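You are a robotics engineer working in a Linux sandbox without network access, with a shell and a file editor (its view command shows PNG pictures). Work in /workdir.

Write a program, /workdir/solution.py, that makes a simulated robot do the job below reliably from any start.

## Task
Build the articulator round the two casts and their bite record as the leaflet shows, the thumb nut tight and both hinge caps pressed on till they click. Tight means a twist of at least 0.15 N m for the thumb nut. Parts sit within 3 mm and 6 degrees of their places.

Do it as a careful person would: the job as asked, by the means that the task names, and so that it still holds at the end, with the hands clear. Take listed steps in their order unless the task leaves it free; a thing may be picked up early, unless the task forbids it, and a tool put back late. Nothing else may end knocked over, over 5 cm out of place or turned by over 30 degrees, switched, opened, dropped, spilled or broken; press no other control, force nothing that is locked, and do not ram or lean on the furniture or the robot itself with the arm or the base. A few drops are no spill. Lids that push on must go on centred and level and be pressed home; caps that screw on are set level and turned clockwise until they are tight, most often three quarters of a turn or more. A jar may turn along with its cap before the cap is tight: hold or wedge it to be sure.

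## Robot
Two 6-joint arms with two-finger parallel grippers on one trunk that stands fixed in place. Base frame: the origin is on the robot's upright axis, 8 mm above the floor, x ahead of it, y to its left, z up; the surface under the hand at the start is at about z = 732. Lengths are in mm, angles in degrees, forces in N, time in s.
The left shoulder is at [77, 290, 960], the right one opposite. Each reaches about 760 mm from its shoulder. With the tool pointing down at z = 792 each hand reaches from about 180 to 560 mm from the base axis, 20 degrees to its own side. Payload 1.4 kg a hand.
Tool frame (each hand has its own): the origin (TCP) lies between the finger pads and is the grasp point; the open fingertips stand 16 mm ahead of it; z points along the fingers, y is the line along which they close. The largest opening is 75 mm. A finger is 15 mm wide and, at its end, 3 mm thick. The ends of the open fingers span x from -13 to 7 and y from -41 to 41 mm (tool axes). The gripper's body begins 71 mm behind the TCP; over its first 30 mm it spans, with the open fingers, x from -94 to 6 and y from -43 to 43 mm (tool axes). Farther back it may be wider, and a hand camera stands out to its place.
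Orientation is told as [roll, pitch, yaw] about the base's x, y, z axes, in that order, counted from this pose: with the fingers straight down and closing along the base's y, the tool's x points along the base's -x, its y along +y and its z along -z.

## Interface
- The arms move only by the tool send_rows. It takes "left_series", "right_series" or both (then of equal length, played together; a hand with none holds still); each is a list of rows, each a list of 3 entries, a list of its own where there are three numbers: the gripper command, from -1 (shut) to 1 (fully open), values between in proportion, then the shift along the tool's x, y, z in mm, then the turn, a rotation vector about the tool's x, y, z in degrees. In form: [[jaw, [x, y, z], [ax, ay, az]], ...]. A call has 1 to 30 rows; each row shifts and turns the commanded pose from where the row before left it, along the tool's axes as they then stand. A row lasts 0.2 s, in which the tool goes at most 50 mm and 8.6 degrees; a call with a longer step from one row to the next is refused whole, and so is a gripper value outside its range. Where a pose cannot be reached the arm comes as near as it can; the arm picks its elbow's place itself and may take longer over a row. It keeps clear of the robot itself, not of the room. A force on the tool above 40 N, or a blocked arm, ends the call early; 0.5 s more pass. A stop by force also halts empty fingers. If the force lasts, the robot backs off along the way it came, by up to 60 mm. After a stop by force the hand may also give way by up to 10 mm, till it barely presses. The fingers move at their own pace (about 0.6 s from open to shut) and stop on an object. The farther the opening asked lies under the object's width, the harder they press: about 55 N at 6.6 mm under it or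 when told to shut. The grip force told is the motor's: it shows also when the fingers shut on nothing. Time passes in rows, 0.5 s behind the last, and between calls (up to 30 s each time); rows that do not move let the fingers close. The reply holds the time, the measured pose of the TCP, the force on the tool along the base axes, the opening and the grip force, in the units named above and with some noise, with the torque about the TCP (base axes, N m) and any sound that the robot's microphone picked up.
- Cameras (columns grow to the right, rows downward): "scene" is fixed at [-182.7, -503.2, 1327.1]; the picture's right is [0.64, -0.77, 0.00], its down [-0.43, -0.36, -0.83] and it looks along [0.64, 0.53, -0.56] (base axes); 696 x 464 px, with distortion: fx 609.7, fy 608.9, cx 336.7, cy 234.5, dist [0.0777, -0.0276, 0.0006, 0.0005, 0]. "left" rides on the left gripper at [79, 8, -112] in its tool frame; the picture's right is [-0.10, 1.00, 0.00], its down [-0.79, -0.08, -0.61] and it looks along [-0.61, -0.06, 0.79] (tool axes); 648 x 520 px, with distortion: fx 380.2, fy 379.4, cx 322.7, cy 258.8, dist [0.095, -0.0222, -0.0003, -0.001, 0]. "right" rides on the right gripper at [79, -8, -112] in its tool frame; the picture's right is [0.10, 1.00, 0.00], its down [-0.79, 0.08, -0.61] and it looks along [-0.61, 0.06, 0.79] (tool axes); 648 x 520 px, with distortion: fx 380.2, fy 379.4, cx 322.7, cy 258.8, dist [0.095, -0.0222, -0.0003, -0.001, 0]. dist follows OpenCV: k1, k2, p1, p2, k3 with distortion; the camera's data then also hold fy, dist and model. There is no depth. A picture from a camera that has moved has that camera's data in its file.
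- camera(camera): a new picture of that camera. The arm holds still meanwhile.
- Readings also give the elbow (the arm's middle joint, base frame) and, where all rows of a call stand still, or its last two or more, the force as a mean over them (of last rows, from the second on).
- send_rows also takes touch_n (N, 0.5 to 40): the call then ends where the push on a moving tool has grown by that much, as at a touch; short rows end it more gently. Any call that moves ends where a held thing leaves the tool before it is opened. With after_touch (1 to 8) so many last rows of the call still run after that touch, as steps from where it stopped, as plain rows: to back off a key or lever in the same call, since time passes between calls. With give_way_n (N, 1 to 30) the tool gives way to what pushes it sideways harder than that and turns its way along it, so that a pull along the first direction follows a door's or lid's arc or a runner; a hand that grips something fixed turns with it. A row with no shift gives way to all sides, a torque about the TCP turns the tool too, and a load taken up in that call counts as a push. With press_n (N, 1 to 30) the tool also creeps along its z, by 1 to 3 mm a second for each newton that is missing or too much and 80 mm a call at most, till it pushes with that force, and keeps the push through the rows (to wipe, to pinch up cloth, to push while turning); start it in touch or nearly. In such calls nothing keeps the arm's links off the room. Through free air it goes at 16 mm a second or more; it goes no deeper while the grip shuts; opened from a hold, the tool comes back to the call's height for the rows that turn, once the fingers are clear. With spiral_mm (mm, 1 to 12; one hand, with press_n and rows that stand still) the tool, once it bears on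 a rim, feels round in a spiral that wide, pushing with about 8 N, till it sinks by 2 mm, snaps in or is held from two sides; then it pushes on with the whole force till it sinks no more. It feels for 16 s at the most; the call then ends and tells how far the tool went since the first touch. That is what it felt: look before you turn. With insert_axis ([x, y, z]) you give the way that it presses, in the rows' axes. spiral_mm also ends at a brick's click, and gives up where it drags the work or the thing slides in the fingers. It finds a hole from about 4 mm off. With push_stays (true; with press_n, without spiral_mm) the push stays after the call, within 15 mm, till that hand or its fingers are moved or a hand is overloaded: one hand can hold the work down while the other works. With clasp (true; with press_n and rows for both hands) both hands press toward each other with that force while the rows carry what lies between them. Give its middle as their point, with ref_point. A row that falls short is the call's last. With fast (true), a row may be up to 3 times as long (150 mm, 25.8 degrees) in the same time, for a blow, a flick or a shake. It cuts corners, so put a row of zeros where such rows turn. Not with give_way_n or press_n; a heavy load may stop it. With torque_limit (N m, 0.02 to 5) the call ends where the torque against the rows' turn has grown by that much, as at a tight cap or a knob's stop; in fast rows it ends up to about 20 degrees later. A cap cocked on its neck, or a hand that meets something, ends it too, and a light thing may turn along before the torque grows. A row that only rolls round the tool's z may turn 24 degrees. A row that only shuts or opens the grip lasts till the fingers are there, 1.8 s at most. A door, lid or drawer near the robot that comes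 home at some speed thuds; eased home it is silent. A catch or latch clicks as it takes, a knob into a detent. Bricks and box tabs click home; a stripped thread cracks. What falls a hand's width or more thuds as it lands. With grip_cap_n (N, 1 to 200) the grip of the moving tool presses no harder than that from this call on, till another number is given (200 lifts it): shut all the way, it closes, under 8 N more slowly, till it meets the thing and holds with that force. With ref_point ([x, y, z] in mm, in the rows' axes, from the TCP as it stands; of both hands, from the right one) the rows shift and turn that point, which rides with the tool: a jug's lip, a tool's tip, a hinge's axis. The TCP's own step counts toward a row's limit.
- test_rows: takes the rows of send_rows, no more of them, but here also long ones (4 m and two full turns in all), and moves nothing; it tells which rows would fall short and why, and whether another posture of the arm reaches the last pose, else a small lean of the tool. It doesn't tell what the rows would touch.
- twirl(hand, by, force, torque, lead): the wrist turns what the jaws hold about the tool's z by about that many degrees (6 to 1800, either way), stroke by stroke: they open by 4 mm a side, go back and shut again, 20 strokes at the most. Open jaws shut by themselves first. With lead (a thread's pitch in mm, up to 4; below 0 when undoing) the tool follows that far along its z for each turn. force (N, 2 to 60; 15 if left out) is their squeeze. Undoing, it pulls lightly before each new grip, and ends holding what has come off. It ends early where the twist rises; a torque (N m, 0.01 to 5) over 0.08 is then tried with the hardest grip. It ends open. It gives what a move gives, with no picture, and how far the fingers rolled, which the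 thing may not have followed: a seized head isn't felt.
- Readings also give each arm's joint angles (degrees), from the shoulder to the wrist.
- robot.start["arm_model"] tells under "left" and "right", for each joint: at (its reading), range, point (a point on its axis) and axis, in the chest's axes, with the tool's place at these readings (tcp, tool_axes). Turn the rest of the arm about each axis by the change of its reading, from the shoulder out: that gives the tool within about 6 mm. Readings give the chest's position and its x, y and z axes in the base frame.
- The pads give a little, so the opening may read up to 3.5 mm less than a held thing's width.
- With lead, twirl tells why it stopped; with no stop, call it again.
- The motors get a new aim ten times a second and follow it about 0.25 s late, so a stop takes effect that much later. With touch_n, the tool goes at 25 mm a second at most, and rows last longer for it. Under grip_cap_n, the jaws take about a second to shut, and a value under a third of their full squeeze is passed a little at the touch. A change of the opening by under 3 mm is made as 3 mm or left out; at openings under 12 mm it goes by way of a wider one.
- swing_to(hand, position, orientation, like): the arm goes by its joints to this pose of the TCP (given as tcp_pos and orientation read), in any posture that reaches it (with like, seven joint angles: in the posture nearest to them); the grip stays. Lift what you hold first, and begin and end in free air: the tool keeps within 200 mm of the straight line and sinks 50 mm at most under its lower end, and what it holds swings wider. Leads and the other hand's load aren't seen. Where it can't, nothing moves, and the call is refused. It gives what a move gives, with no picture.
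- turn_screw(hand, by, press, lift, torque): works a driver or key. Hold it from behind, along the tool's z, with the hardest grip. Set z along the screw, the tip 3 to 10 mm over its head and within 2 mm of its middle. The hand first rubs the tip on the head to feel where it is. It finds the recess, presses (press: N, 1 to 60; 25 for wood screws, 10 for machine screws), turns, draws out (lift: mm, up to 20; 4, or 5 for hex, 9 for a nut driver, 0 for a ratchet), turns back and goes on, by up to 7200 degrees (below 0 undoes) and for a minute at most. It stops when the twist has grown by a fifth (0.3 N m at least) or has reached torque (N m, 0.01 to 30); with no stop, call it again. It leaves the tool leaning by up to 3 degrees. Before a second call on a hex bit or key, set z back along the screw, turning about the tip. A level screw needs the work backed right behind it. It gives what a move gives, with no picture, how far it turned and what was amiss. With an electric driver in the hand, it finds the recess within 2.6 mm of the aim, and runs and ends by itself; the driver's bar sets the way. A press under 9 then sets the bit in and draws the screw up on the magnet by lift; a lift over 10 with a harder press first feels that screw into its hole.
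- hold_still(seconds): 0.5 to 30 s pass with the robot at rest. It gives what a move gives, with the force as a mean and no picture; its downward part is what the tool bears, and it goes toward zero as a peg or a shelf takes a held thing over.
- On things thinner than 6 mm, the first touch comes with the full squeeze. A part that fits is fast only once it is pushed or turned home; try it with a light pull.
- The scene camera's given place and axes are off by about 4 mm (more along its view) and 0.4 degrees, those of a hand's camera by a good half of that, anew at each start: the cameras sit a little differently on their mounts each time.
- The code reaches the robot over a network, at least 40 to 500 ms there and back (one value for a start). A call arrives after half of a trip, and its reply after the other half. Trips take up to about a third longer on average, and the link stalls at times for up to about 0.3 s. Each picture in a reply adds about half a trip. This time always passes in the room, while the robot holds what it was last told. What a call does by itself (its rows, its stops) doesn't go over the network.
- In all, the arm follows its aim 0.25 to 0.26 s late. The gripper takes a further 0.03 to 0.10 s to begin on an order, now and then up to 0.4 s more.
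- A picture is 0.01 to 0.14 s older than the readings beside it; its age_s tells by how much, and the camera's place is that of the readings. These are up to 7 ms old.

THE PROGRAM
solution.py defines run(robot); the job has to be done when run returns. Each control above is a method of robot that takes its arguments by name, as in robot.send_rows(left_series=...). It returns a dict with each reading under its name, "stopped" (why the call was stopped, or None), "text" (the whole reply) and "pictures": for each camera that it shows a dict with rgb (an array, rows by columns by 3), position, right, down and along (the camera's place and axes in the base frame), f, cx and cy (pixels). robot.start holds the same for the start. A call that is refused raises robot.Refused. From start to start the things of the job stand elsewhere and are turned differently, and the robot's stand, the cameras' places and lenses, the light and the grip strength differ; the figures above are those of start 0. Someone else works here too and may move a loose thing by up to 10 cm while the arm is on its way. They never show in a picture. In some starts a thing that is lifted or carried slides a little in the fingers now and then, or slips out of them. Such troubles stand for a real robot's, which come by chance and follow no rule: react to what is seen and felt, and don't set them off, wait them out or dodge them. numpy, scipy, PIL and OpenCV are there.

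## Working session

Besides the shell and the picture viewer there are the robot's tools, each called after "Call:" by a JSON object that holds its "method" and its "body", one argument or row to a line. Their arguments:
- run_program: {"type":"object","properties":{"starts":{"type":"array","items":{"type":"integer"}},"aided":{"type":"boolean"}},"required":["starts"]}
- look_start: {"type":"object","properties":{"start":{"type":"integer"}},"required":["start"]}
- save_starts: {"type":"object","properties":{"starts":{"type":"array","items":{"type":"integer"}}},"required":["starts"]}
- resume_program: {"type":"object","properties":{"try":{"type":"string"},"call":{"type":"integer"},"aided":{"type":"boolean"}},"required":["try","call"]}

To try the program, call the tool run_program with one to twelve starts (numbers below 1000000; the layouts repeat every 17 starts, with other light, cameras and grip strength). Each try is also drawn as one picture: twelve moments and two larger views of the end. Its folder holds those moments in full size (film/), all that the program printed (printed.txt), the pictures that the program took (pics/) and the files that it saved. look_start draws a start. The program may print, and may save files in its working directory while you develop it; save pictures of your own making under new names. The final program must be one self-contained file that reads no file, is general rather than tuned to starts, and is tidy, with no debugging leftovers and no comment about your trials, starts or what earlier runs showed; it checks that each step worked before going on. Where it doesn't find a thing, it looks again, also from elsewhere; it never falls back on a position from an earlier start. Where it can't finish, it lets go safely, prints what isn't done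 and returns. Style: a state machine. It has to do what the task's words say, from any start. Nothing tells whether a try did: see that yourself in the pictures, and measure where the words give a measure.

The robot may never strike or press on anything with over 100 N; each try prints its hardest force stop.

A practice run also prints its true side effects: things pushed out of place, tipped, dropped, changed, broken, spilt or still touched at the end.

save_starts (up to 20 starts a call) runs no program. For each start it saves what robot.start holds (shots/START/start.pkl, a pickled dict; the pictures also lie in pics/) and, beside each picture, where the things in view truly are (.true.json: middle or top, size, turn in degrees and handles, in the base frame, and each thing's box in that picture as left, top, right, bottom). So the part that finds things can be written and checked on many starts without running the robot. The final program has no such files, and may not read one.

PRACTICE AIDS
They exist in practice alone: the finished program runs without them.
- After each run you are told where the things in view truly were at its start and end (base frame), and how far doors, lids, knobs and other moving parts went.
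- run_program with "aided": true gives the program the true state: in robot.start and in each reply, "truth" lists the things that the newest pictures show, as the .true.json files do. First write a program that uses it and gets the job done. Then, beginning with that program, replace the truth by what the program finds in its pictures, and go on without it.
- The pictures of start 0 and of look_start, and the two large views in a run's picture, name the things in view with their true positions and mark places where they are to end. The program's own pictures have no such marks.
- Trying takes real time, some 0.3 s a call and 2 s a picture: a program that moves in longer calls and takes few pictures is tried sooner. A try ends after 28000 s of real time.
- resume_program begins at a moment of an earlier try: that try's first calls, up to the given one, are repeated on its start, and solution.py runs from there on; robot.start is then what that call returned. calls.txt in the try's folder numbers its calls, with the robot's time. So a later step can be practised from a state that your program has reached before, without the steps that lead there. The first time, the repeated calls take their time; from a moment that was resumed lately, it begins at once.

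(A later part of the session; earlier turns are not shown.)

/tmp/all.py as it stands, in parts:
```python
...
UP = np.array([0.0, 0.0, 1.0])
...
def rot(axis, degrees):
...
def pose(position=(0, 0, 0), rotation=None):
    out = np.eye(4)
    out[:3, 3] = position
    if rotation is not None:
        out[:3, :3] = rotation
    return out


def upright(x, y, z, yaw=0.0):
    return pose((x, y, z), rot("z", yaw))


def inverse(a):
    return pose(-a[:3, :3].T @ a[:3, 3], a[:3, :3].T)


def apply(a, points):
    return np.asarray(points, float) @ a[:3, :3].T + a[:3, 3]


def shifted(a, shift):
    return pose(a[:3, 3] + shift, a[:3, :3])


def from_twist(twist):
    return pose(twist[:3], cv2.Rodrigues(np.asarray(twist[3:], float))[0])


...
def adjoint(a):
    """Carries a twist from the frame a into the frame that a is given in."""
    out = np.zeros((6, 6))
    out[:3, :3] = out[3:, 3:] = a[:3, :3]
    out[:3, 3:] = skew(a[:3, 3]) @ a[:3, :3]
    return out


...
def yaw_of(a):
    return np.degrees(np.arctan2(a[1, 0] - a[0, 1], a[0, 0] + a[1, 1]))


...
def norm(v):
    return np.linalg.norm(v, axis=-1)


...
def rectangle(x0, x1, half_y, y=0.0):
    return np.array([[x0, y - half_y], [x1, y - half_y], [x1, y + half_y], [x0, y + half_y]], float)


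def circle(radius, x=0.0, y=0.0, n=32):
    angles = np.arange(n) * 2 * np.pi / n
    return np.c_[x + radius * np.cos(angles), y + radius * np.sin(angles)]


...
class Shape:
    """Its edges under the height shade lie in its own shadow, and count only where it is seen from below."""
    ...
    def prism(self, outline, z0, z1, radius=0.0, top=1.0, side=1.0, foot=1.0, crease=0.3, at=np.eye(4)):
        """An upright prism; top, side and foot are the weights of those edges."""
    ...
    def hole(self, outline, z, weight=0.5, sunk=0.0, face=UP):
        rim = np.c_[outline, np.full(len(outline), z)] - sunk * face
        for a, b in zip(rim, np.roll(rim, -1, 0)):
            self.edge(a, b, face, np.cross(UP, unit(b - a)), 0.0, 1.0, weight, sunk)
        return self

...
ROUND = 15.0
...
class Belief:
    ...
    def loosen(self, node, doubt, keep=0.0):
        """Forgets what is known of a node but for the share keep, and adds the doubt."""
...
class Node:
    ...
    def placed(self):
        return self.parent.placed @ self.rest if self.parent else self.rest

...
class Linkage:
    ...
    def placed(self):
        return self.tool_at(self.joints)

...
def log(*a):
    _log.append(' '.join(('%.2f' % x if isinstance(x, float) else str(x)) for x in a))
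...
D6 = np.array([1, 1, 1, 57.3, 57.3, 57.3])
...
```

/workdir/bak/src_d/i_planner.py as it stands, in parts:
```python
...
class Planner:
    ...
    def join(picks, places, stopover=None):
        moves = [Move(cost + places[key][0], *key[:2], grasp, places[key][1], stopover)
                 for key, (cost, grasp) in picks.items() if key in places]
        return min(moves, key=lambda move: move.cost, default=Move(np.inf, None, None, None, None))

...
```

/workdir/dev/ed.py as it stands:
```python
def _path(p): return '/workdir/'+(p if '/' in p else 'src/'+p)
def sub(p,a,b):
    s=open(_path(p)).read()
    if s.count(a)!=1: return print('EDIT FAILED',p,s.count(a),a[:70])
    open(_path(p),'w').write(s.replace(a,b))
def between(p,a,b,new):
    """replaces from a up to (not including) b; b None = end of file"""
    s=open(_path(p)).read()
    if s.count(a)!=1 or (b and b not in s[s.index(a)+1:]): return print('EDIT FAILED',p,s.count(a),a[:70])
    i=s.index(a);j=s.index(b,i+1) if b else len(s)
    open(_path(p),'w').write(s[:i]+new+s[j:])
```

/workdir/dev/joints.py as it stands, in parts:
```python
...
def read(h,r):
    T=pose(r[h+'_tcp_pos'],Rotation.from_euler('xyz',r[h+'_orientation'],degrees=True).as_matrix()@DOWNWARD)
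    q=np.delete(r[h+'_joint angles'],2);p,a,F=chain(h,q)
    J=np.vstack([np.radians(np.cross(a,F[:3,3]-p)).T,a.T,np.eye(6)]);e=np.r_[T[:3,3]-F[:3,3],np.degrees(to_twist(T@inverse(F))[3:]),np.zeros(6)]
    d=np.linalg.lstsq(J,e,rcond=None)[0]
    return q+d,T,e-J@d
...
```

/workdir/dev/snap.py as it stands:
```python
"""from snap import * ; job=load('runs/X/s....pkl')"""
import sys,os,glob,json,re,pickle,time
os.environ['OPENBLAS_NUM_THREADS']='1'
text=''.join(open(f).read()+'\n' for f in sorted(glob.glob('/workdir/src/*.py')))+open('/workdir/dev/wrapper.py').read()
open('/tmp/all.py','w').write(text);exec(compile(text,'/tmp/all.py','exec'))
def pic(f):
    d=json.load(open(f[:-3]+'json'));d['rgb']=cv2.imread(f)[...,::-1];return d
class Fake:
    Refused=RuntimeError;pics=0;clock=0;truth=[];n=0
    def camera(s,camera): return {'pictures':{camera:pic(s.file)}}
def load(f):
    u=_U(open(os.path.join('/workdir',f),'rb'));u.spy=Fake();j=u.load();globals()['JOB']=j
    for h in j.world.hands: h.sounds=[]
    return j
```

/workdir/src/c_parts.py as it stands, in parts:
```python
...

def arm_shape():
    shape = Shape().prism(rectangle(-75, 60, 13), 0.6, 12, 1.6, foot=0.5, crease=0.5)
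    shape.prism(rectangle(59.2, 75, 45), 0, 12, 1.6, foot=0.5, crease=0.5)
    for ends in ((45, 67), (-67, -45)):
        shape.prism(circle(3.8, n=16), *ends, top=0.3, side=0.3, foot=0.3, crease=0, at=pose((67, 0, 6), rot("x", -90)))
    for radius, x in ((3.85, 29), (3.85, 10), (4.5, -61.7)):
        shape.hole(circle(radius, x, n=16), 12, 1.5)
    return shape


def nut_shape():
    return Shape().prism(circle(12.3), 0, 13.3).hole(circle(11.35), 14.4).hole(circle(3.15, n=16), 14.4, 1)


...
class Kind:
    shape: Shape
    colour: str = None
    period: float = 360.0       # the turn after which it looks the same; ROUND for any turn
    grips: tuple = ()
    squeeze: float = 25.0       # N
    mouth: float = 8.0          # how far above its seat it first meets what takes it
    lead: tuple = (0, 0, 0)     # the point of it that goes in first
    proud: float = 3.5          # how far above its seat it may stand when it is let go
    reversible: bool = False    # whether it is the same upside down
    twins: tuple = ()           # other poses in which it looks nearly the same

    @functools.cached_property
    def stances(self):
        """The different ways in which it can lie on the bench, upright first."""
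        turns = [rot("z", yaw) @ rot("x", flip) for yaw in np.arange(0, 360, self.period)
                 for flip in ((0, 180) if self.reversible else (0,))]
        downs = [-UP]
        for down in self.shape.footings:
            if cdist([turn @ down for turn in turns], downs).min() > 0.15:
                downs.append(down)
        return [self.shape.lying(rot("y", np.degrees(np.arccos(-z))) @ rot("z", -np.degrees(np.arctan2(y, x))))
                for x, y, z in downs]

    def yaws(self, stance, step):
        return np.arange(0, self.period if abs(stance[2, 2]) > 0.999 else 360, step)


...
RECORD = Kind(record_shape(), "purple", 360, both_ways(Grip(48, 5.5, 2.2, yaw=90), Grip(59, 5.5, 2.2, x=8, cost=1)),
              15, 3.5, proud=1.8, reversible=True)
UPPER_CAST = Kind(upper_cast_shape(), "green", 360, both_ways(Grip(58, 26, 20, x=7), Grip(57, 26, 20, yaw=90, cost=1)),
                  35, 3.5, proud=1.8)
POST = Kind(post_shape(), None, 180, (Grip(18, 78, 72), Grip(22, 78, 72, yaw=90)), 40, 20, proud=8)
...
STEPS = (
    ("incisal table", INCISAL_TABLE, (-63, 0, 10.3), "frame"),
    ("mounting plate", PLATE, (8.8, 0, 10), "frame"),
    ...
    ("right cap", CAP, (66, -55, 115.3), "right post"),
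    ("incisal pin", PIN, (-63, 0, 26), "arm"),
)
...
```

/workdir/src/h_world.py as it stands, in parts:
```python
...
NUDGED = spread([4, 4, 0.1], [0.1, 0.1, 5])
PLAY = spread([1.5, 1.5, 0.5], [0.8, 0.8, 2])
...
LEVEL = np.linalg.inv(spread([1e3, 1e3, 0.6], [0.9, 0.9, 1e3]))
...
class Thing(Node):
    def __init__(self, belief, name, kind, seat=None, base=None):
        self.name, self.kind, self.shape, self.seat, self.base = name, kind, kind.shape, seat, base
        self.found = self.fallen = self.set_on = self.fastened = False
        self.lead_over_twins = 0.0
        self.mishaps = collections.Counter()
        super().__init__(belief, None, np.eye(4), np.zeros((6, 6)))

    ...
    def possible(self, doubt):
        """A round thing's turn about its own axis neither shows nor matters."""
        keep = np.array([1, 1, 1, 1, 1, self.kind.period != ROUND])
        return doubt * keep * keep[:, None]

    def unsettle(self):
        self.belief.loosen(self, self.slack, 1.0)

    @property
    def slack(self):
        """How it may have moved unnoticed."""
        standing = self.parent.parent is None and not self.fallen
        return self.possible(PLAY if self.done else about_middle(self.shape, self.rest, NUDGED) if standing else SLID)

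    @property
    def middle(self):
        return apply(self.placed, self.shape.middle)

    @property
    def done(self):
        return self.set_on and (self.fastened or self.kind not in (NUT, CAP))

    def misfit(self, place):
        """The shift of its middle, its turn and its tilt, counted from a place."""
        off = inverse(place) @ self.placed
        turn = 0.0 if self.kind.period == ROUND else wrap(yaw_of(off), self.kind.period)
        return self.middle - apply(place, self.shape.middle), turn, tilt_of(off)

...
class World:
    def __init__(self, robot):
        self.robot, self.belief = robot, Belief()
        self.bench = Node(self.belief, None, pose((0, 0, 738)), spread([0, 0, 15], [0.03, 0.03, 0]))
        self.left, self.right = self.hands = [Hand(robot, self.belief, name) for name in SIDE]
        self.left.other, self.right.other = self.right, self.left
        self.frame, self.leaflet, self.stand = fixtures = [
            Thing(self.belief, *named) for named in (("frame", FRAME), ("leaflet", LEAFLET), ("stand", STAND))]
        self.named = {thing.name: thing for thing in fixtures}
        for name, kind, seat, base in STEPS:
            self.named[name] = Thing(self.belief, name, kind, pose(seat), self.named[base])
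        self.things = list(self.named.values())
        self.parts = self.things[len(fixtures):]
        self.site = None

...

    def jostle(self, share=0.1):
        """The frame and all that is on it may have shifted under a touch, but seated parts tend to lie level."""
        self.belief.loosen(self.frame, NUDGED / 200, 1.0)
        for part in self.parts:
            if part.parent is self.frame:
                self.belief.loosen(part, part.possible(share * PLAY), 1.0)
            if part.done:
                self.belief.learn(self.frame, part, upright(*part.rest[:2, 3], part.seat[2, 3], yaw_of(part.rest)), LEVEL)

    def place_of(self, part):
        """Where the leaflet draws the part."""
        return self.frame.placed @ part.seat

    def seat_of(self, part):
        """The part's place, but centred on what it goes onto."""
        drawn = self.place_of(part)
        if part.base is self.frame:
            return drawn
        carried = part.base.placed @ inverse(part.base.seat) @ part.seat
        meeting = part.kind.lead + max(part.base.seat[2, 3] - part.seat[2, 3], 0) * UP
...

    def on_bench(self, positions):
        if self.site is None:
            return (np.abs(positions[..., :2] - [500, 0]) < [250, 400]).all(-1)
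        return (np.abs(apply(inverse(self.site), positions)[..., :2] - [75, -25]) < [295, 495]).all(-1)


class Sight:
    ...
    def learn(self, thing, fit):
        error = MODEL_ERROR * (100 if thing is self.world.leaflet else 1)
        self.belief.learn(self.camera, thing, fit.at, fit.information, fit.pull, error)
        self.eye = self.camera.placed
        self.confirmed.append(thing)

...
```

```bash
cd /workdir && cat > /tmp/e.py <<'EOF'
from ed import *
between('c_parts.py','def arm_shape():','def nut_shape','''def arm_shape():
    shape = Shape().prism(rectangle(-75, 60, 12.9), 0.4, 12, 1.25, foot=0.5, crease=0.25)
    shape.prism(rectangle(59.5, 74.8, 45), 0.2, 11.9, 0.8, foot=0.5, crease=0.25)
    for ends in ((45, 66.5), (-66.5, -45)):
        shape.prism(circle(3.65, n=16), *ends, top=0.3, side=0.3, foot=0.3, crease=0, at=pose((67, 0, 6), rot("x", -90)))
    for radius, x in ((3.8, 29), (3.8, 10), (4.5, -61.3)):
        shape.hole(circle(radius, x, n=16), 12, 1.5)
    return shape


''')
sub('c_parts.py','''    reversible: bool = False ''','''    play: float = 0.6           # how far it tends to lie off the middle of what takes it
    reversible: bool = False ''')
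sub('c_parts.py','15, 3.5, proud=1.8, reversible=True)','15, 3.5, proud=1.8, play=np.inf, reversible=True)')
sub('c_parts.py','35, 3.5, proud=1.8)','35, 3.5, proud=1.8, play=np.inf)')
sub('c_parts.py','(-63, 0, 26), "arm")','(-62.3, 0, 26), "arm")')
sub('c_parts.py','(-63, 0, 10.3)','(-62.8, 0, 10.3)')
sub('h_world.py','def __init__(self, belief, name, kind, seat=None, base=None):','def __init__(self, belief, name, kind, seat=(0, 0, 0), base=None):')
sub('h_world.py','name, kind, kind.shape, seat, base\n','name, kind, kind.shape, pose(seat), base\n')
sub('h_world.py','kind, pose(seat), self.named[base])','kind, seat, self.named[base])')
sub('h_world.py','''    def misfit(self, place):''','''    @property
    def meeting(self):
        """The point of it at which it meets what it goes onto."""
        return self.kind.lead + max(self.base.seat[2, 3] - self.seat[2, 3], 0) * UP

    def centred(self, at):
        """The pose, shifted onto the middle of what the part goes onto."""
        return shifted(at, apply(self.base.placed @ inverse(self.base.seat) @ self.seat - at, self.meeting) * [1, 1, 0])

    def misfit(self, place):''')
between('h_world.py','    def jostle(self','    def on_bench','''    def jostle(self, share=0.1):
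        """The frame and all that is on it may have shifted under a touch, but seated parts stay level and together."""
        self.belief.loosen(self.frame, NUDGED / 200, 1.0)
        for part in self.parts:
            if part.parent is self.frame:
                self.belief.loosen(part, part.possible(share * PLAY), 1.0)
            if part.done:
                self.belief.learn(self.frame, part, upright(*part.rest[:2, 3], part.seat[2, 3], yaw_of(part.rest)), LEVEL)
                sideways = adjoint(pose(-part.meeting))[:2] / part.kind.play
                self.belief.learn(part.base, part, inverse(part.base.placed) @ part.centred(part.placed), sideways.T @ sideways)

    def place_of(self, part):
        """Where the leaflet draws the part."""
        return self.frame.placed @ part.seat

    def seat_of(self, part):
        return part.centred(self.place_of(part))

''')
EOF
dev/py /tmp/e.py; python3 dev/truth.py end runs/030_* runs/031_* | sed -E 's/ \| (tab|pla|.pos|.cap|pin) [-0-9,]+( y-?[0-9]+)?( t[0-9]+)?//g' ; for r in runs/030_* runs/031_*; do echo -n "${r#runs/} "; grep -E "MISFIT (bite|upper|lower|arm)" $r/log.txt | sed -E 's/ +/ /g; s/MISFIT//' | tr '\n' ' '; echo; done
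```

```text
030_start14 tab 0,-1,0 | low 1,-1,0 y-3 | rec 0,0,0 y-3 | upp -1,0,0 y-1 | arm -1,0,0 | nut 0,0,0
030_start16 tab 0,-1,0 | low 0,-1,-1 y-1 | rec -1,1,0 y-1 | upp 0,1,-1 | arm 1,1,0 | nut 0,1,0
030_start19 tab 0,0,0 | low -1,1,0 y-2 | rec 0,0,0 y-1 | upp 1,0,0 | arm 0,0,0 | nut 0,0,0
030_start22 tab 0,-1,0 | low 0,1,0 y-2 | rec -1,1,0 y-2 | upp -1,1,0 y-1 | arm -1,1,0 | nut -2,1,0
030_start25 tab 0,0,0 | low -1,1,0 y-2 | rec 0,0,0 y-1 | upp -1,1,0 y-1 | arm 0,1,0 | nut -1,1,0
030_start28 tab 0,0,0 | low 0,1,0 y-2 | rec 0,0,0 y-1 | upp -1,0,0 y1 | arm -1,1,0 | nut -1,0,0
030_start30 tab 0,-1,0 | low 0,0,0 y-1 | rec -2,-1,0 y-1 | upp -2,-1,0 | arm 0,0,0 | nut -1,-1,0
030_start5 tab -1,0,0 | low 0,0,-1 y-3 | rec 0,1,0 y-3 | upp -1,0,-1 y1 | arm -1,1,0 | nut -1,0,0
031_start33 tab 0,-1,0 | low 0,0,0 y-1 | rec -2,0,0 y-1 | upp -2,1,0 y1 | arm -1,0,0 y1 | nut -2,1,0
031_start34 tab 0,0,0 | low 0,0,0 y-2 | rec 0,1,0 y-2 | upp 0,1,0 y-1 | arm 0,1,0 | nut 0,1,0
031_start35 tab 0,0,0 | low 0,0,0 y-1 | rec -1,0,0 y-1 | upp -2,0,0 y-1 | arm -1,1,0 | nut -2,0,0
031_start37 tab 1,0,0 | low 0,0,-1 y-1 | rec -1,0,0 | upp 0,1,-1 y1 | arm 1,1,0 | nut 0,1,0
031_start38 tab 0,0,0 | low 1,-1,0 y-1 | rec 0,-1,0 | upp -1,0,0 y1 | arm 0,1,0 | nut -1,0,0
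031_start40 tab 0,1,0 | low 0,0,0 y-2 | rec -1,1,0 y-3 | upp -2,1,0 y-1 | arm 0,1,0 | nut -1,1,0
031_start41 tab -1,0,0 | low 1,1,0 | rec -1,3,0 y1 | upp -1,2,0 y2 | arm -1,1,0 y1 | nut -1,1,0
031_start43 tab -1,0,0 | low -1,0,0 y-2 | rec -1,1,0 y-2 | upp -2,0,0 | arm -1,0,0 | nut -2,0,0
031_start44 tab 0,0,0 | low 0,-1,0 y1 | rec 0,-2,0 | upp 0,-1,0 y-1 | arm 1,-1,0 | nut 1,-1,0
031_start46 tab 0,0,0 | low 0,0,0 y-1 | rec 0,0,0 y-1 | upp 0,0,0 y1 | arm 0,0,0 | nut 0,-1,0
030_start14   lower cast [ 0.1 -0.2 0.4 -0.5 0.5 -2.8]   bite record [-0.9 0.7 0.1 -0.1 -0. -2.6]   upper cast [-0.2 0.7 0.2 -0. -0.2 -0.6]   arm [-0.6 0.6 0.2 0.1 0. 0.2] 
030_start16   lower cast [-0.1 -0.8 0.9 -0.4 0.5 -1.6]   bite record [-1.7 0.2 0.3 0.4 0.2 -0.9]   upper cast [-0.4 0.8 0.8 0.2 -0.1 -0.1]   arm [ 0.8 0.8 0.6 0.4 0.2 -0.3] 
030_start19   lower cast [-0.2 -0.2 0.3 -0.6 0.1 -1.7]   bite record [-0.6 -0.1 0.1 -0.4 0. -1.2]   upper cast [ 0.4 -0.3 0.2 0.1 -0.4 0.5]   arm [-0.4 -0.2 0.3 0.3 -0. 0.2] 
030_start22   lower cast [-0.3 -0. 0.3 -0.6 0.3 -2.4]   bite record [-1.9 0.9 0. -0.2 0.1 -2. ]   upper cast [-1.2 0.7 0.2 0.1 -0.4 -1.3]   arm [-0.1 0.5 0.4 0.3 0.3 -0.1] 
030_start25   lower cast [-0.5 -0.5 0.4 -0.5 0.4 -1.6]   bite record [-1.4 0.1 0.1 -0.1 0.1 -0.8]   upper cast [-0.7 0.4 0.2 0. -0.3 -0.2]   arm [0.1 0.7 0.4 0.1 0.3 0.1] 
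030_start28   lower cast [ 0.1 0.2 0.4 -0.5 0.3 -2.1]   bite record [-1.4 -0.6 0. -0.3 0.1 -1.5]   upper cast [-0.5 -0. 0.2 0. -0.1 0.3]   arm [-1.1 0.4 0.2 0.4 -0.2 -0.3] 
030_start30   lower cast [-0.2 -0.5 0.3 -0.7 0.5 -1.7]   bite record [-2. -1.2 0.1 -0.3 0.3 -1.4]   upper cast [-0.5 -0.8 0.2 -0. -0.3 -0.2]   arm [-0.1 -0.5 0.3 0.2 0. 0.1] 
030_start5   lower cast [ 0.2 -0.1 0.5 -0.4 0.1 -3. ]   bite record [-0.6 0.5 0. -0.1 -0. -2.9]   upper cast [-0.3 0.1 0.2 -0.1 -0.2 0.2]   arm [-0.5 1.1 0.2 0.2 0.1 -0. ] 
031_start33   lower cast [-0.5 0. 0.4 -0.4 -0.1 -1.4]   bite record [-1.6 -0.6 0.1 0. 0. -1.2]   upper cast [-2. -0.3 0.2 0. -0.3 0.2]   arm [-1.3 0. 0.3 -0.3 0.1 0.8] 
031_start34   lower cast [ 0.5 -0. 0.3 -0.4 0. -2.2]   bite record [ 0. 1. 0. 0.2 0.1 -1.6]   upper cast [ 0.5 1.1 0.2 -0. -0.3 -1.3]   arm [-0.7 1. 0.2 -0.1 -0.1 -0.2] 
031_start35   lower cast [-0.1 -0.8 0.3 -0.8 0.5 -0.9]   bite record [-0.9 -0.7 0.2 -0.2 0.1 -0.7]   upper cast [-1.6 0. 0.3 0.2 -0.3 -0.4]   arm [-0.8 0.5 0.5 0.2 0.2 0.1] 
031_start37   lower cast [-0.3 -0.2 0.3 -0. 0.2 -1.8]   bite record [-0.7 -0.5 0.1 0.1 -0. -0.5]   upper cast [-0.3 0.2 0.3 -0.1 0.2 0.2]   arm [ 0.3 0.9 0.2 -0.2 0. 0. ] 
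031_start38   lower cast [ 0.1 -0.3 0.4 -0.2 -0. -0.9]   bite record [-0.7 -0.5 0.1 -0.2 0.1 -0.2]   upper cast [-1. 0.2 0.2 -0.1 -0.2 0.6]   arm [-0.8 0.7 0.1 0.2 0. 0.2] 
031_start40   lower cast [-0.6 -0.4 0.4 -0.5 0.4 -1.9]   bite record [-0.8 0.8 0. -0.1 0. -2.6]   upper cast [-0.9 0.3 0.2 -0.1 -0.3 -0.7]   arm [ 0.4 0.6 0.4 -0.1 0.2 0.4] 
031_start41   lower cast [ 1. 0.9 0.4 -0.3 -0.1 0.2]   bite record [0.1 2. 0.1 0.2 0. 0.5]   upper cast [-0.5 1.4 0.2 -0.1 -0.4 1.1]   arm [-0.5 0.5 0.2 -0.6 0.4 0.5] 
031_start43   lower cast [-0.3 0.7 0.4 0.2 0.4 -1.5]   bite record [-1. 1.9 0. 0.2 0.1 -1.8]   upper cast [-1.7 1.3 0.2 -0.2 -0.3 -0.6]   arm [-1. 0.8 0.3 -0. 0.1 0.1] 
031_start44   lower cast [ 0.3 -0.6 0.3 -0.4 -0.2 1.1]   bite record [-0.2 -1.1 0.1 0. 0.1 0.4]   upper cast [ 0.8 -0.8 0.3 0. -0.2 -0.6]   arm [ 0.2 -0.6 0.3 0. 0. 0.3] 
031_start46   lower cast [ 0. 0.7 0.3 -0.5 -0.2 -1. ]   bite record [-0.4 0.7 0. -0. -0. -0.4]   upper cast [ 0.2 0.7 0.3 0. -0.3 1.1]   arm [-0.8 0.5 0.2 0. -0.1 0.4] 
```

```bash
cd /workdir && awk '/^REACH_NUT/{f=1} /^APPROACH left cap/{exit} f' runs/031_start41/log.txt | grep -E "NUT \[|^TIGHTEN|^CENTRE|^SLACK" | sed -E 's/ +/ /g; s/ t=.*//' | cut -c1-150 | tail -32;  awk '/^REACH_NUT/{f=1} /^CENTRE_ARM/{exit} f' runs/031_start41/log.txt | grep -E "  tighten" | tail -18 | sed -E 's/ +/ /g' | cut -c1-130
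```

```text
TIGHTEN thumb nut #503
 NUT [ 0.2 -0.8 3. 0.3 -0.3 0.1] [ 0.7 -0.4 0.1 0.7 1. 0.2] [ 0.6 -0.2 -0.3 0.6 -0.2 -0.7] [ 0.1 -0.6 0.1 -0.1 -0. -2.8]
 NUT [ 0.2 -0.8 2.9 0.4 -0.3 0.1] [ 0.6 -0.5 0.2 0.7 0.9 0.1] [ 0.5 -0.2 -0.3 0.6 -0.2 -1. ] [ 0.1 -0.6 0.1 -0.1 -0. -3.1]
 NUT [ 0.5 -1.1 2.8 0.5 -0.1 0.1] [ 0.4 -1.5 0.2 0.8 0.9 0.8] [ 0.6 -0.5 -0.2 0.7 -0.3 1.2] [ 0.1 -0.9 0.1 -0.2 -0.1 -1.8]
TIGHTEN thumb nut #524
 NUT [ 0.1 -1.3 2.4 0.4 -0.2 0.1] [ 0.4 -1.2 0.2 0.8 0.9 0.3] [ 0.5 -0.6 -0.3 0.6 -0.2 -0.2] [-0. -0.9 0.1 -0.1 -0.1 -2.4]
 NUT [-0. -0.9 2.2 0.5 -0.3 0.1] [ 0.5 -1.2 0.3 0.8 0.8 0.2] [ 0.2 -0.4 -0.2 0.7 -0.1 -2.1] [-0. -0.9 0.1 -0.1 -0. -2.5]
 NUT [-0.1 -0.8 2.2 0.5 -0.2 0.1] [ 0.4 -0.9 0.2 0.8 0.9 1.2] [ 0.2 -0.3 -0.1 0.7 -0.2 -0.4] [-0. -0.9 0.1 -0.1 -0.1 -2.5]
 NUT [-0.2 -0.5 2.3 0.5 -0.3 0.1] [ 0.3 -0.3 0.1 0.9 0.9 1.5] [ 0. 0.1 -0.2 0.7 -0.2 1. ] [-0.1 -0.7 0.1 -0.1 -0.1 -1.2]
TIGHTEN thumb nut #545
 NUT [-0.2 -0.9 1.9 0.4 -0.2 0.1] [ 0.6 -0.3 0.1 0.8 1. 0.1] [ 0.2 -0.2 -0.3 0.7 -0.2 -0.9] [-0.1 -0.9 0.1 -0.1 -0. -2.2]
 NUT [-0.4 -0.7 1.8 0.4 -0.2 0.1] [ 0.4 -0.5 0.2 0.7 0.8 -0.1] [-0.1 -0.2 -0.3 0.6 -0.2 -1.3] [-0.1 -0.9 0.1 -0.1 -0. -2.4]
 NUT [-0.4 -0.7 1.7 0.4 -0.3 0.1] [ 0.5 -0.6 0.1 0.6 0.6 1.1] [ 0.1 -0.3 -0.2 0.6 -0.2 -0.1] [-0.1 -0.9 0. -0.1 -0.1 -2.4]
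 NUT [-0.3 -0.6 1.8 0.4 -0.3 0.1] [ 0.6 -0.4 0.1 0.6 0.6 1.2] [ 0.1 -0.2 -0.2 0.6 -0.2 0.6] [-0.1 -0.9 0. -0.1 -0.1 -2.3]
TIGHTEN thumb nut #567
 NUT [-0.2 -1.1 1.4 0.3 -0.3 0.1] [ 0.8 -0.2 0.1 0.7 0.8 0.1] [ 0.3 -0.4 -0.3 0.6 -0.3 0.1] [-0.1 -0.9 0. -0.2 -0.1 -1.9]
 NUT [-0.5 -1.5 1.3 0.3 -0.3 0.1] [ 0.5 -0.7 0.2 0.8 0.8 0.2] [-0. -0.8 -0.2 0.7 -0.3 0.5] [-0.2 -1. 0.1 -0.1 -0.1 -1.9]
TIGHTEN thumb nut #585
 NUT [-0.5 -1.4 0.9 0.3 -0.2 0.1] [ 0.5 -0.6 0.1 0.8 0.9 -0. ] [ 0. -0.6 -0.3 0.6 -0.2 -0.7] [-0.1 -0.9 0.1 -0.1 -0.1 -2.5]
 NUT [ 0.3 -1.6 0.8 0.3 -0.2 0.1] [ 0.7 -0.9 0.1 0.7 0.8 -0.1] [ 0.6 -0.9 -0.2 0.6 -0.1 -0.7] [-0.1 -0.9 0.1 -0.1 -0.1 -2.7]
 NUT [ 0.4 -1.7 0.8 0.3 -0.2 0.1] [ 0.7 -1.1 0.2 0.7 0.9 0.1] [ 0.8 -0.9 -0.2 0.7 -0.2 -0.2] [-0. -0.9 0.1 -0.1 -0.1 -2.3]
TIGHTEN thumb nut #603
 NUT [ 0.2 -1.7 0.4 0.3 -0.2 0.1] [ 0.7 -1.2 0.1 0.7 0.9 0.5] [ 0.7 -0.9 -0.3 0.6 -0.2 -1. ] [-0.1 -0.9 0.1 -0.1 -0. -2.7]
 NUT [-0.1 -2. 0.2 0.4 -0.3 0.1] [ 0.3 -1.8 0.1 0.8 0.7 0.4] [ 0.2 -1.4 -0.3 -0.5 0.1 -1.4] [-0.1 -0.9 0.1 -0.1 -0.1 -2.8]
 NUT [ 0.1 -2.1 0. 0.7 -0.2 0.1] [ 0.3 -2. 0.2 0.8 0.9 0.9] [ 0.2 -1.7 -0.3 -0.8 0.1 -0.9] [-0.2 -0.9 0.1 0. -0.1 -2.6]
 NUT [-0. -2.2 0.1 0.8 -0.2 0.1] [ 0.2 -2. 0.1 1. 0.8 1.1] [ 0. -1.8 -0.3 -0.9 0.1 -0.5] [-0.2 -1.1 0.1 0. -0.1 -2.2]
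TIGHTEN thumb nut #625
CENTRE_ARM thumb nut #636
 NUT [-0.2 2.2 -0.3 0.5 -0.5 0.1] [ 0.4 3. -0.2 0.9 -1.5 -4.4] [ 0.3 2.5 -0.3 0. -0.2 -4.4] [ 0.2 2.1 -0.2 -0. 0.2 -1.2]
 NUT [-0.9 1.3 -0.1 0.4 -0.4 0.1] [-0.8 0.8 -0.3 0.7 -0.9 -0.6] [-0.7 1.2 -0.2 0.1 -0.2 -0.4] [-0.1 2.3 -0.1 0. 0.2 -0.9]
 NUT [-1. 1.3 -0. 0.2 -0.2 0.1] [-1. 0.4 -0.3 0.4 -0.6 -0.3] [-0.9 0.8 -0.2 -0. -0.2 0.2] [-0.3 2.3 -0. 0. 0.2 -0.8]
 NUT [-0.7 1.7 0. 0.1 -0.1 0.1] [-0.8 0.7 -0.3 0.2 -0.4 -0.2] [-0.8 1. -0.2 -0.3 -0.1 0.3] [-0.4 2.2 -0. 0.1 0.2 -0.8]
 tighten #606 moved [ -0.7 0.6 -0.3 0. -0.2 -24.2] lag6 -2.41 F [ 3.7 -2.1 8.5] T [0.05 0.08 0.02] 25.20
 tighten #607 moved [ -0.5 0.5 0.2 -0.1 -0.2 -23.9] lag6 -2.41 F [ 1.8 -1.4 8. ] T [-0.02 -0.01 0.05] 25.20
 tighten #608 moved [ 0.1 0.2 -0.4 0. 0.4 -24.5] lag6 -1.73 F [-1.7 0. 6.6] T [ 0.01 -0.04 0.07] 25.20
 tighten #609 moved [ 0.2 0.3 0.1 -0.3 -0. -23.1] lag6 -2.47 F [-2.1 2. 9.3] T [-0.03 0. 0.05] 25.20
 tighten #610 moved [ 0.5 0. -0.1 -0.2 -0.2 -23.7] lag6 -2.72 F [-3.7 1. 7.5] T [-0.06 0.01 0.04] 25.20
 tighten #611 moved [ 0.5 -0.1 -0.2 0. -0.2 -24.1] lag6 -2.65 F [-2.5 1.2 9.2] T [-0.04 0.02 0.01] 25.20
 tighten #612 moved [ 1. 0.2 -0.1 0.1 -0.2 -24. ] lag6 -2.53 F [-3.7 2.4 8. ] T [-0.07 0.02 0.02] 25.20
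 tighten #613 moved [ -0.3 -0.5 -0.1 -0.3 -0. -12.8] lag6 -1.68 F [-3. 1.8 7.7] T [ 0.03 0.07 -0.01] 25.20
 tighten #626 moved [ 0.2 -0.3 -1. -0.1 -0. 0. ] lag6 0.09 F [-1.4 1. 5.9] T [-0.1 0. -0.02] 23.70
 tighten #627 moved [ -1.5 -0.5 -0.5 -0.6 -0.2 -22.2] lag6 -2.27 F [ 2.2 -1.7 9.2] T [0.03 0.12 0.03] 23.40
 tighten #628 moved [ -0.2 1. 0.1 0.1 -0.2 -24. ] lag6 -2.44 F [ 1.9 -2.6 8.5] T [0.07 0.13 0. ] 23.40
 tighten #629 moved [ -0.3 0.6 -0.3 -0.2 -0.1 -24.1] lag6 -2.31 F [ 2.3 -3. 8. ] T [0.09 0.07 0.06] 23.40
 tighten #630 moved [ -0.1 0.1 0.1 -0. -0.1 -23.9] lag6 -2.36 F [ 3.3 -1.8 8.4] T [0.08 0.07 0.01] 23.40
 tighten #631 moved [ 0.1 -0.1 -0.3 -0.2 -0. -23.9] lag6 -2.43 F [-2.6 -0.5 7.4] T [0.08 0.04 0.03] 23.70
 tighten #632 moved [ 0.1 0.1 -0.1 -0.4 -0.4 -23.9] lag6 -2.46 F [-3. 1.7 7.8] T [-0.01 0.06 0.07] 23.70
 tighten #633 moved [ 2.9 -4.3 -0.2 -0.7 -0.3 -23.2] lag6 -3.39 F [-4.8 0.1 7.1] T [ 0.1 -0.23 0.34] 23.70
 tighten #634 moved [-1.7 0.4 -0. 0. 0.3 -4.8] lag6 -3.91 F [-4.3 1.1 6.9] T [ 0.1 -0.27 0.48] 23.40
 tighten #635 moved [-0.1 -0.2 -0. -0.2 -0.1 -2.1] lag6 -3.57 F [-3.4 -0.1 7.4] T [ 0.09 -0.15 0.54] 23.40
```

```bash
cd /workdir && cat > /tmp/t3.py <<'EOF'
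import re,glob,numpy as np,sys
def P(l): return np.array([float(x) for x in re.findall(r'-?[\d.]+',l)]).reshape(4,6)[:,[0,1,5]]
for f in sorted(sum([glob.glob(f'/workdir/runs/{r}_*/log.txt') for r in sys.argv[1:]],[])):
    L=open(f).read().split('\n')
    for i,l in enumerate(L):
        if l.startswith('CENTRE_ARM') and [x for x in L[:i] if x[:1].isupper()][-1].startswith('TIGHTEN'):
            b=P([x for x in L[:i] if 'NUT [' in x][-1]);a=P([x for x in L[i:] if 'NUT [' in x][0])
            T=[float(x.split(']')[2].split()[-1]) for x in L[i-8:i] if '  tighten' in x]
            print(f.split('/')[-2][2:].replace('start',''),'upp %4.1f %4.1f > %4.1f %4.1f | arm yaw %4.1f | rec %4.1f %4.1f > %4.1f %4.1f'%(*b[2,:2],*a[2,:2],a[1,2],*b[3,:2],*a[3,:2]),[t for t in T if t>.12])
EOF
python3 /tmp/t3.py 030 031
```

```text
0_14 upp  0.1 -0.0 >  0.4  0.2 | arm yaw -3.5 | rec -0.9 -0.7 > -0.7  0.4 [0.32, 0.38, 0.49, 0.51]
0_16 upp -2.6 -0.6 > -0.8  1.2 | arm yaw -4.3 | rec -2.6 -0.6 > -2.0  0.5 [0.33, 0.47, 0.47]
0_19 upp  1.2  0.2 >  0.9  0.3 | arm yaw -3.3 | rec  0.1 -0.1 > -0.3 -0.0 [0.21, 0.29, 0.35, 0.45, 0.46]
0_22 upp -1.4  0.1 > -0.6  1.2 | arm yaw -4.4 | rec -2.0 -0.6 > -2.8  0.4 [0.27, 0.34, 0.48, 0.55]
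0_25 upp -0.6 -1.3 >  0.0  1.0 | arm yaw -2.8 | rec -1.7 -0.8 > -2.1 -0.0 [0.16, 0.51, 0.61]
0_28 upp -0.3 -0.5 >  0.3  0.0 | arm yaw -4.3 | rec -1.5 -0.4 > -1.2  0.1 [0.2, 0.3, 0.34, 0.42, 0.46, 0.48]
0_30 upp -0.9 -0.3 > -0.3  1.4 | arm yaw -4.0 | rec -1.4 -0.7 > -1.5  0.9 [0.21, 0.19, 0.28, 0.37, 0.39, 0.46, 0.53]
0_5 upp -0.1 -0.8 >  0.5  0.4 | arm yaw -4.4 | rec -1.7  0.0 >  0.0  0.8 [0.48, 0.67]
1_33 upp -2.0 -1.9 > -2.3  1.6 | arm yaw -3.3 | rec -1.9 -1.3 > -1.3 -0.4 [0.2, 0.29, 0.36, 0.48, 0.46]
1_34 upp  1.2  0.0 >  1.1  0.5 | arm yaw -3.9 | rec  0.6  0.4 >  0.6  0.7 [0.36, 0.48, 0.53]
1_35 upp  0.4 -1.2 > -0.5 -0.9 | arm yaw -3.7 | rec -0.4 -1.4 > -0.9 -1.1 [0.27, 0.43, 0.45]
1_37 upp -3.2 -1.0 >  0.5  2.2 | arm yaw -5.3 | rec -0.6  0.6 > -0.2  1.8 [0.17, 0.38, 0.4, 0.51, 0.46]
1_37 upp  0.2 -2.3 >  0.0 -1.0 | arm yaw -0.4 | rec -1.5 -2.1 > -1.1 -2.0 [0.16, 0.53, 0.56]
1_38 upp -0.2 -2.3 >  0.3 -1.7 | arm yaw -3.4 | rec -0.0 -1.8 > -0.2 -0.8 [0.23, 0.32, 0.39, 0.49, 0.53]
1_40 upp -2.3 -0.3 > -0.3  1.6 | arm yaw -4.6 | rec -1.6 -0.9 > -1.0  0.8 [0.2, 0.16, 0.15, 0.58, 0.67]
1_41 upp  0.0 -1.8 >  0.3  2.5 | arm yaw -4.4 | rec -0.2 -1.1 >  0.2  2.1 [0.34, 0.48, 0.54]
1_43 upp -1.5  1.8 > -0.7  2.5 | arm yaw -4.2 | rec -0.6  1.7 > -0.7  1.9 [0.3, 0.4, 0.46, 0.5]
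1_44 upp -0.5 -1.0 >  0.6  0.5 | arm yaw -3.4 | rec -1.0 -1.3 > -0.6  0.1 [0.28, 0.29, 0.39, 0.47, 0.47]
1_46 upp -1.2  1.4 >  0.5  2.4 | arm yaw -3.9 | rec -0.9  0.9 > -0.5  1.4 [0.16, 0.57, 0.72]
```

```bash
cd /workdir && cat > dev/misfits.py <<'EOF'
"""dev/py misfits.py RUNPREFIX... : at each inspect's end, the parts that are over 1.8 mm / 3.3 deg off (own estimate)"""
from snap import *
for run in sorted(sum([glob.glob(f'/workdir/runs/{r}*') for r in sys.argv[1:]],[])):
    L=open(run+'/log.txt').read();out=[]
    ns=[int(n) for n in re.findall(r'\nINSPECT  #(\d+)',L)]
    for n in ns:
        w=load(f'{run}/s{n:04d}_inspect.pkl').world;s=''
        for p in w.parts:
            sh,tu,ti=p.misfit(w.place_of(p))
            if norm(sh)>1.9 or np.hypot(tu,ti)>3.4: s+=' %s(%.1f %.1f %.1f %.0f)'%(p.name[0]+p.name.split()[-1][:3],*(w.frame.placed[:3,:3].T@sh),np.hypot(tu,ti))
        out.append(s)
    s=''
    for name,v in re.findall(r'MISFIT ([a-z ]+) \[(.*)\]',L):
        v=np.array(v.split(),float);p=w.named[name];sh=apply(from_twist(v/D6),p.shape.middle)-p.shape.middle;a=norm(v[3:5+(p.kind.period!=ROUND)])
        if norm(sh)>1.9 or a>3.4: s+=' %s(%.1f %.0f)'%(name[0]+name.split()[-1][:3],norm(sh),a)
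    print(run.split('/')[-1],' |'.join(out),'END',s)
EOF
dev/py misfits.py 030 031
```

```text
030_start14  END 
030_start16  END  rcap(371.1 0) ipin(302.8 2)
030_start19  lpos(1.5 1.3 -0.0 3) END 
030_start22  brec(-1.9 0.7 0.2 2) lpos(0.6 1.1 0.0 4) END  brec(2.1 2)
030_start25  lpos(-0.6 -0.4 -0.0 4) END 
030_start28  END  rpos(1.2 4)
030_start30  brec(-1.9 -1.2 0.1 2) END  brec(2.3 1)
030_start5  lpos(1.8 0.6 0.1 1) END 
031_start33  | brec(-1.9 -0.7 0.1 1) ucas(-2.5 -0.5 0.0 0) aarm(-2.1 0.3 0.6 1) tnut(-2.8 -0.4 -0.1 0) lcap(-3.0 0.1 0.0 1) | ucas(-2.2 -0.3 0.1 0) aarm(-1.7 0.5 0.6 1) tnut(-2.5 -0.3 -0.1 0) lcap(-2.7 0.2 0.0 0) END  ucas(2.2 0) lpos(1.0 4) tnut(2.2 0)
031_start34  ucas(0.7 2.4 0.1 2) tnut(0.8 2.1 0.0 0) ipin(0.7 2.4 -0.2 2) | rpos(1.1 -0.6 0.1 4) END  lpos(1.2 4)
031_start35  ucas(-1.9 -0.2 0.3 0) END  lpos(0.8 4)
031_start37  brec(-0.8 0.7 0.1 3) ucas(-0.5 0.3 0.1 4) | lcas(1.6 -1.2 0.0 1) brec(-1.2 -1.5 0.0 0) lcap(2.6 0.1 -0.3 1) rcap(-1.8 -0.7 -0.3 0) ipin(0.2 1.9 -0.5 3) | END 
031_start38  END 
031_start40  END 
031_start41  lcas(1.8 1.6 -0.1 1) brec(0.1 1.9 0.2 1) ucas(0.4 2.7 -0.0 0) tnut(-0.1 2.1 -0.2 0) | brec(-0.1 2.0 0.1 0) END  brec(2.0 1)
031_start43  brec(-1.4 1.6 0.2 1) ucas(-1.6 2.5 -0.0 1) tnut(-2.0 2.1 -0.1 0) | itab(0.7 1.8 0.0 0) brec(-1.5 2.6 0.1 2) ucas(-2.0 2.2 0.1 1) rpos(0.2 -0.4 0.0 4) tnut(-2.1 2.3 -0.1 0) ipin(0.3 2.6 -0.2 0) | brec(-1.3 2.2 0.1 2) ucas(-1.9 1.7 0.0 1) tnut(-2.1 1.7 -0.1 0) | brec(-1.4 2.3 0.1 2) ucas(-1.8 1.5 -0.1 1) rpos(0.4 -0.5 0.0 4) tnut(-2.0 1.6 -0.2 0) ipin(0.5 1.9 -0.2 0) END  brec(2.1 2) ucas(2.3 1) tnut(2.0 0)
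031_start44  lcas(3.0 0.9 -0.0 1) ucas(3.2 -0.5 -0.0 1) lpos(1.9 1.9 0.0 3) rpos(6.5 1.2 -0.4 2) aarm(-1.0 -3.0 1.2 2) ipin(-0.0 -3.5 1.0 2) | aarm(-2.0 0.2 0.7 1) END 
031_start46  aarm(-2.3 0.1 0.6 1) rcap(-2.2 -0.4 -0.1 0) | aarm(-2.7 0.8 0.3 1) END 
```

```bash
cd /workdir && for r in 33 43; do awk '/^INSPECT/{f=1} /^FINISH/{exit} f' runs/031_start$r/log.txt | grep -E "NUT \[|^[A-Z]|creep|jaws" | sed -E 's/ +/ /g; s/ t=.*//; s/ dq .*F/ F/' | cut -c1-140 | head -34; echo; done
```

```text
INSPECT #1030
 jaws #1032 (75.0,) 75.00 0.1 F [ 0.3 0.9 -0.8]
 jaws #1038 (75.0,) 74.80 0.1 F [-1.3 -0.3 -1.7]
REACH_NUT thumb nut #1042
 jaws #1043 (40.0,) 39.80 0.1 F [ 2.6 -0.2 -0.1]
 NUT [-1.9 -1.2 -0. 0.2 -0.4 -0.2] [-1.3 -0.6 0.1 0.3 -0. 0.2] [-1.7 -1. 0.2 0.2 -0.4 -0.4] [-1.5 -1. 0.1 0. -0. -1.5]
GRIP_NUT thumb nut #1047
 NUT [-2. -1.3 -0.3 0.1 -0.4 -0.2] [-1.2 -0.5 0.2 -0.1 0.3 0.2] [-1.7 -0.8 0.2 0.2 -0.4 -1.2] [-1.6 -1. 0.1 0.1 -0.1 -1.5]
 creep #1050 [-0.3 0.8 -6.1 0.3 0.3 -0.1] -> [ 0.9 -0.7 3.3 -0.3 -0.6 -0.2] F [-0.1 1.1 0.2]
 creep #1051 [ 0.9 -0.7 3.3 -0.3 -0.6 -0.2] -> [ 1. -0.8 3.2 -0.4 -0.6 -0.2] F [-1.3 0.5 -0.8]
 creep #1052 [ 1. -0.8 3.2 -0.4 -0.6 -0.2] -> [ 1. -0.8 3.2 -0.4 -0.6 -0.2] F [-1.1 -0.4 -0.6]
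 creep #1053 [ 1. -0.8 3.2 -0.4 -0.6 -0.2] -> [-0.3 -0.2 1.6 -0.2 -0.3 -0.2] F [ 1.2 -0.7 -0.7]
 creep #1054 [-0.3 -0.2 1.6 -0.2 -0.3 -0.2] -> [-0.8 -0. 1.4 -0.2 -0.2 -0.2] F [ 2. -1.7 0.5]
 creep #1055 [-0.8 -0. 1.4 -0.2 -0.2 -0.2] -> [-0.6 -0.1 2. -0.2 -0.2 -0.2] F [ 3.3 -1.3 0. ]
 jaws #1056 (0, 17.5) 24.00 16.9 F [4.3 0.5 0.2]
CENTRE_ARM thumb nut #1056
 NUT [-1.9 -1.1 -0.2 -0. -0.4 -0.2] [-1.3 -0.2 0.4 -0.6 0.5 -0. ] [-2.1 -0.8 0.2 0. -0.2 -1.2] [-1.7 -0.9 0.1 0.2 -0.1 -1.4]
 creep #1058 [1.2 0.3 0.6 0. 0. 0.2] -> [ 1. 0. 0.5 -0.1 0.1 0.2] F [ 2. -1. -0.2]
 NUT [-2. -1.1 -0.2 -0.1 -0.4 -0.2] [-1.3 -0.1 0.5 -0.6 0.5 -0. ] [-2.2 -0.8 0.2 0. -0. -1.2] [-1.7 -0.9 0.1 0.2 -0.2 -1.4]
 creep #1060 [ 1.3 0.2 0.7 -0. 0. 0.2] -> [ 1.6 0. 0.7 -0.1 -0.1 0.2] F [-2.7 -0.1 0.1]
 NUT [-2.2 -0.8 -0.2 -0.1 -0.4 -0.2] [-1.6 0.1 0.6 -0.5 0.5 0. ] [-2.3 -0.6 0.2 -0. -0.1 -1.1] [-1.7 -0.9 0.1 0.2 -0.2 -1.4]
 creep #1062 [ 1.5 -0. 1.4 0. -0. 0.2] -> [ 1.6 -0.1 1.5 -0.1 -0.3 0.2] F [-1.8 0.9 0.5]
 NUT [-2.3 -0.6 -0.2 -0.2 -0.4 -0.2] [-1.7 0.2 0.6 -0.5 0.6 0.2] [-2.5 -0.4 0.2 -0. -0. -1. ] [-1.7 -0.8 0.1 0.2 -0.2 -1.5]
 creep #1064 [ 1.7 -0.2 1.9 0. 0. 0. ] -> [ 1.7 -0.2 1.9 -0.1 -0.3 0. ] F [-0.7 0.9 -0.2]
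 NUT [-2.6 -0.5 -0.1 -0.1 -0.4 -0.2] [-1.9 0.3 0.6 -0.5 0.5 0.4] [-2.6 -0.4 0.1 -0.1 0. -0.8] [-1.8 -0.7 0.1 0.3 -0.2 -1.4]
 creep #1066 [ 1.8 -0.3 2. -0. 0. -0.2] -> [ 1.9 -0.3 2.2 -0.1 -0.3 -0.2] F [-2.5 1.1 0.3]
 NUT [-2.7 -0.5 -0.1 -0.1 -0.4 -0.2] [-2. 0.3 0.5 -0.5 0.5 0.6] [-2.7 -0.3 0.1 -0. 0. -0.5] [-1.9 -0.6 0.1 0.2 -0.2 -1.4]
 jaws #1069 (40.0,) 40.00 0.0 F [-1.8 1.8 -0.6]
 NUT [-2.8 -0.5 -0.1 -0.1 -0.3 -0.2] [-2.2 0.3 0.6 -0.5 0.4 0.7] [-2.5 -0.5 0. -0.1 -0. -0.1] [-1.9 -0.6 0.1 0.2 -0.2 -1.4]
CHOOSE thumb nut #1071
INSPECT #1071
 jaws #1072 (75.0,) 75.00 0.3 F [ 2.5 -1. -1.2]
REACH_NUT thumb nut #1082
 jaws #1084 (40.0,) 39.00 0.0 F [ 0. -0.7 -0.5]

INSPECT #865
 jaws #867 (75.0,) 74.40 0.0 F [ 0.7 0.9 -0.5]
 jaws #874 (75.0,) 75.00 0.0 F [-1. 1. -1.3]
REACH_NUT thumb nut #878
 jaws #879 (40.0,) 40.00 0.0 F [ 1.4 -0.8 0.3]
 NUT [-1.9 2.3 -0. 0.1 -0.1 -0. ] [-0.9 1.8 0.4 0.3 0.2 -0.3] [-1.8 2.3 0.2 -0.1 -0.2 -0.9] [-1.2 1.7 0.1 -0. 0.1 -1.5]
GRIP_NUT thumb nut #883
 NUT [-1.9 2.4 -0.2 0.1 -0.1 -0. ] [-1.1 2.2 0.4 0.2 0.3 -0.4] [-1.9 2.2 0.2 -0.1 -0.3 -0.9] [-1.3 1.8 0.1 0. 0. -1.7]
 creep #886 [ 4.8 -2. 3.2 -0.7 -0.8 0. ] -> [ 1.2 -0.4 2.1 -0.3 0. -0. ] F [ 0.2 -0.7 -0.1]
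 jaws #887 (0, 17.5) 25.60 14.8 F [-0.2 0.5 -0.5]
CENTRE_ARM thumb nut #887
 NUT [-1.9 2.3 -0.2 -0.1 -0. -0. ] [-1. 1.9 0.3 0.4 0.2 -0.2] [-1.7 2.2 0.1 -0.1 -0.3 -0.8] [-1.3 1.8 0.1 0.1 -0. -1.8]
 creep #889 [ 1. -1.8 0.7 0. -0. 0.3] -> [ 0.5 -1.3 0.9 -0.1 -0.2 0.4] F [-0.9 0.8 0.2]
 NUT [-1.6 2. -0.2 -0.2 0.1 -0. ] [-0.6 1.7 0.3 0.2 0.5 -0.4] [-1.4 1.8 0. -0.1 -0.3 -0.9] [-1.3 1.9 0.1 0.2 -0. -1.8]
 creep #891 [ 0.5 -1.6 0.9 0. -0. 0.5] -> [ 0.3 -0.9 0.8 0.1 0. -0.1] F [ 0.3 -0.4 -0.4]
 NUT [-1.5 1.7 -0.2 -0.2 0.1 -0. ] [-0.5 1.4 0.4 0.1 0.5 -0.1] [-1.2 1.5 -0. -0.1 -0.3 -0.6] [-1.4 2.2 0.1 0.1 -0.1 -2. ]
 creep #893 [ 0.4 -1.3 1.6 0. -0. 0.2] -> [ 0.2 -1.2 1.3 0. 0. 0.2] F [ 1.2 -0.9 -0.3]
 NUT [-1.5 1.8 -0.2 -0.3 0.1 -0. ] [-0.5 1.5 0.4 0.1 0.5 -0.3] [-1.2 1.6 -0.1 -0.2 -0.3 -0.7] [-1.3 2.4 0.1 0.1 -0.1 -2.2]
 creep #895 [ 0.4 -1.5 2. 0. 0. 0.3] -> [ 1.2 -1.8 1.6 -0.1 -0.2 0.4] F [-1.8 1. 0.3]
 NUT [-1.8 2.1 -0.2 -0.3 0.2 -0. ] [-0.6 1.7 0.2 0.3 0.5 -0.2] [-1.7 2. 0. -0.1 -0.4 -0.7] [-1.4 2.6 0.1 0.2 -0. -2.2]
 creep #897 [ 0.5 -1.6 2. -0. -0. 0.3] -> [ 0.3 -1.5 1.5 0. 0. 0.3] F [-0.1 -0.5 -1. ]
 NUT [-1.9 2.2 -0.1 -0.3 0.2 -0. ] [-0.7 1.7 0.2 0.3 0.5 -0.2] [-1.9 2.2 0.1 -0. -0.4 -0.8] [-1.4 2.7 0.1 0.2 -0. -2.3]
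 jaws #900 (40.0,) 39.60 0.1 F [-1.3 1.4 -0.8]
 NUT [-2.1 2.2 -0.1 -0.3 0.1 -0. ] [-0.6 1.8 0.1 0.3 0.6 -0.3] [-1.8 2.2 0.1 -0.1 -0.4 -0.7] [-1.5 2.6 0.1 0.2 -0. -2.4]
CHOOSE thumb nut #902
INSPECT #902
 jaws #903 (75.0,) 74.40 0.1 F [ 2.2 -1.5 -0.2]
REACH_NUT thumb nut #914
 jaws #916 (40.0,) 40.20 0.1 F [-0.3 0.4 0.1]
 NUT [-1.9 1.7 -0.1 -0.2 0. -0. ] [-0.6 1.3 0.2 0.1 0.3 0.2] [-1.8 1.7 0.2 -0.2 -0.4 -0.5] [-1.2 2.1 0. 0.2 -0. -1.9]
GRIP_NUT thumb nut #920
 NUT [-2. 1.7 -0.2 -0.1 0. -0. ] [-0.5 1.3 0.1 0.1 0.5 0.1] [-1.8 1.6 0.1 -0.1 -0.3 -0.3] [-1.3 2.1 0. 0.2 -0. -2. ]
 creep #923 [-1. -0.4 -3.2 -0.1 0.2 -0.3] -> [ 0.1 0.4 -0.5 0.1 -0.4 -0.2] F [-1.2 1. 0.2]
 jaws #924 (0, 17.5) 25.60 14.0 F [-0.4 1.2 -0.4]
```

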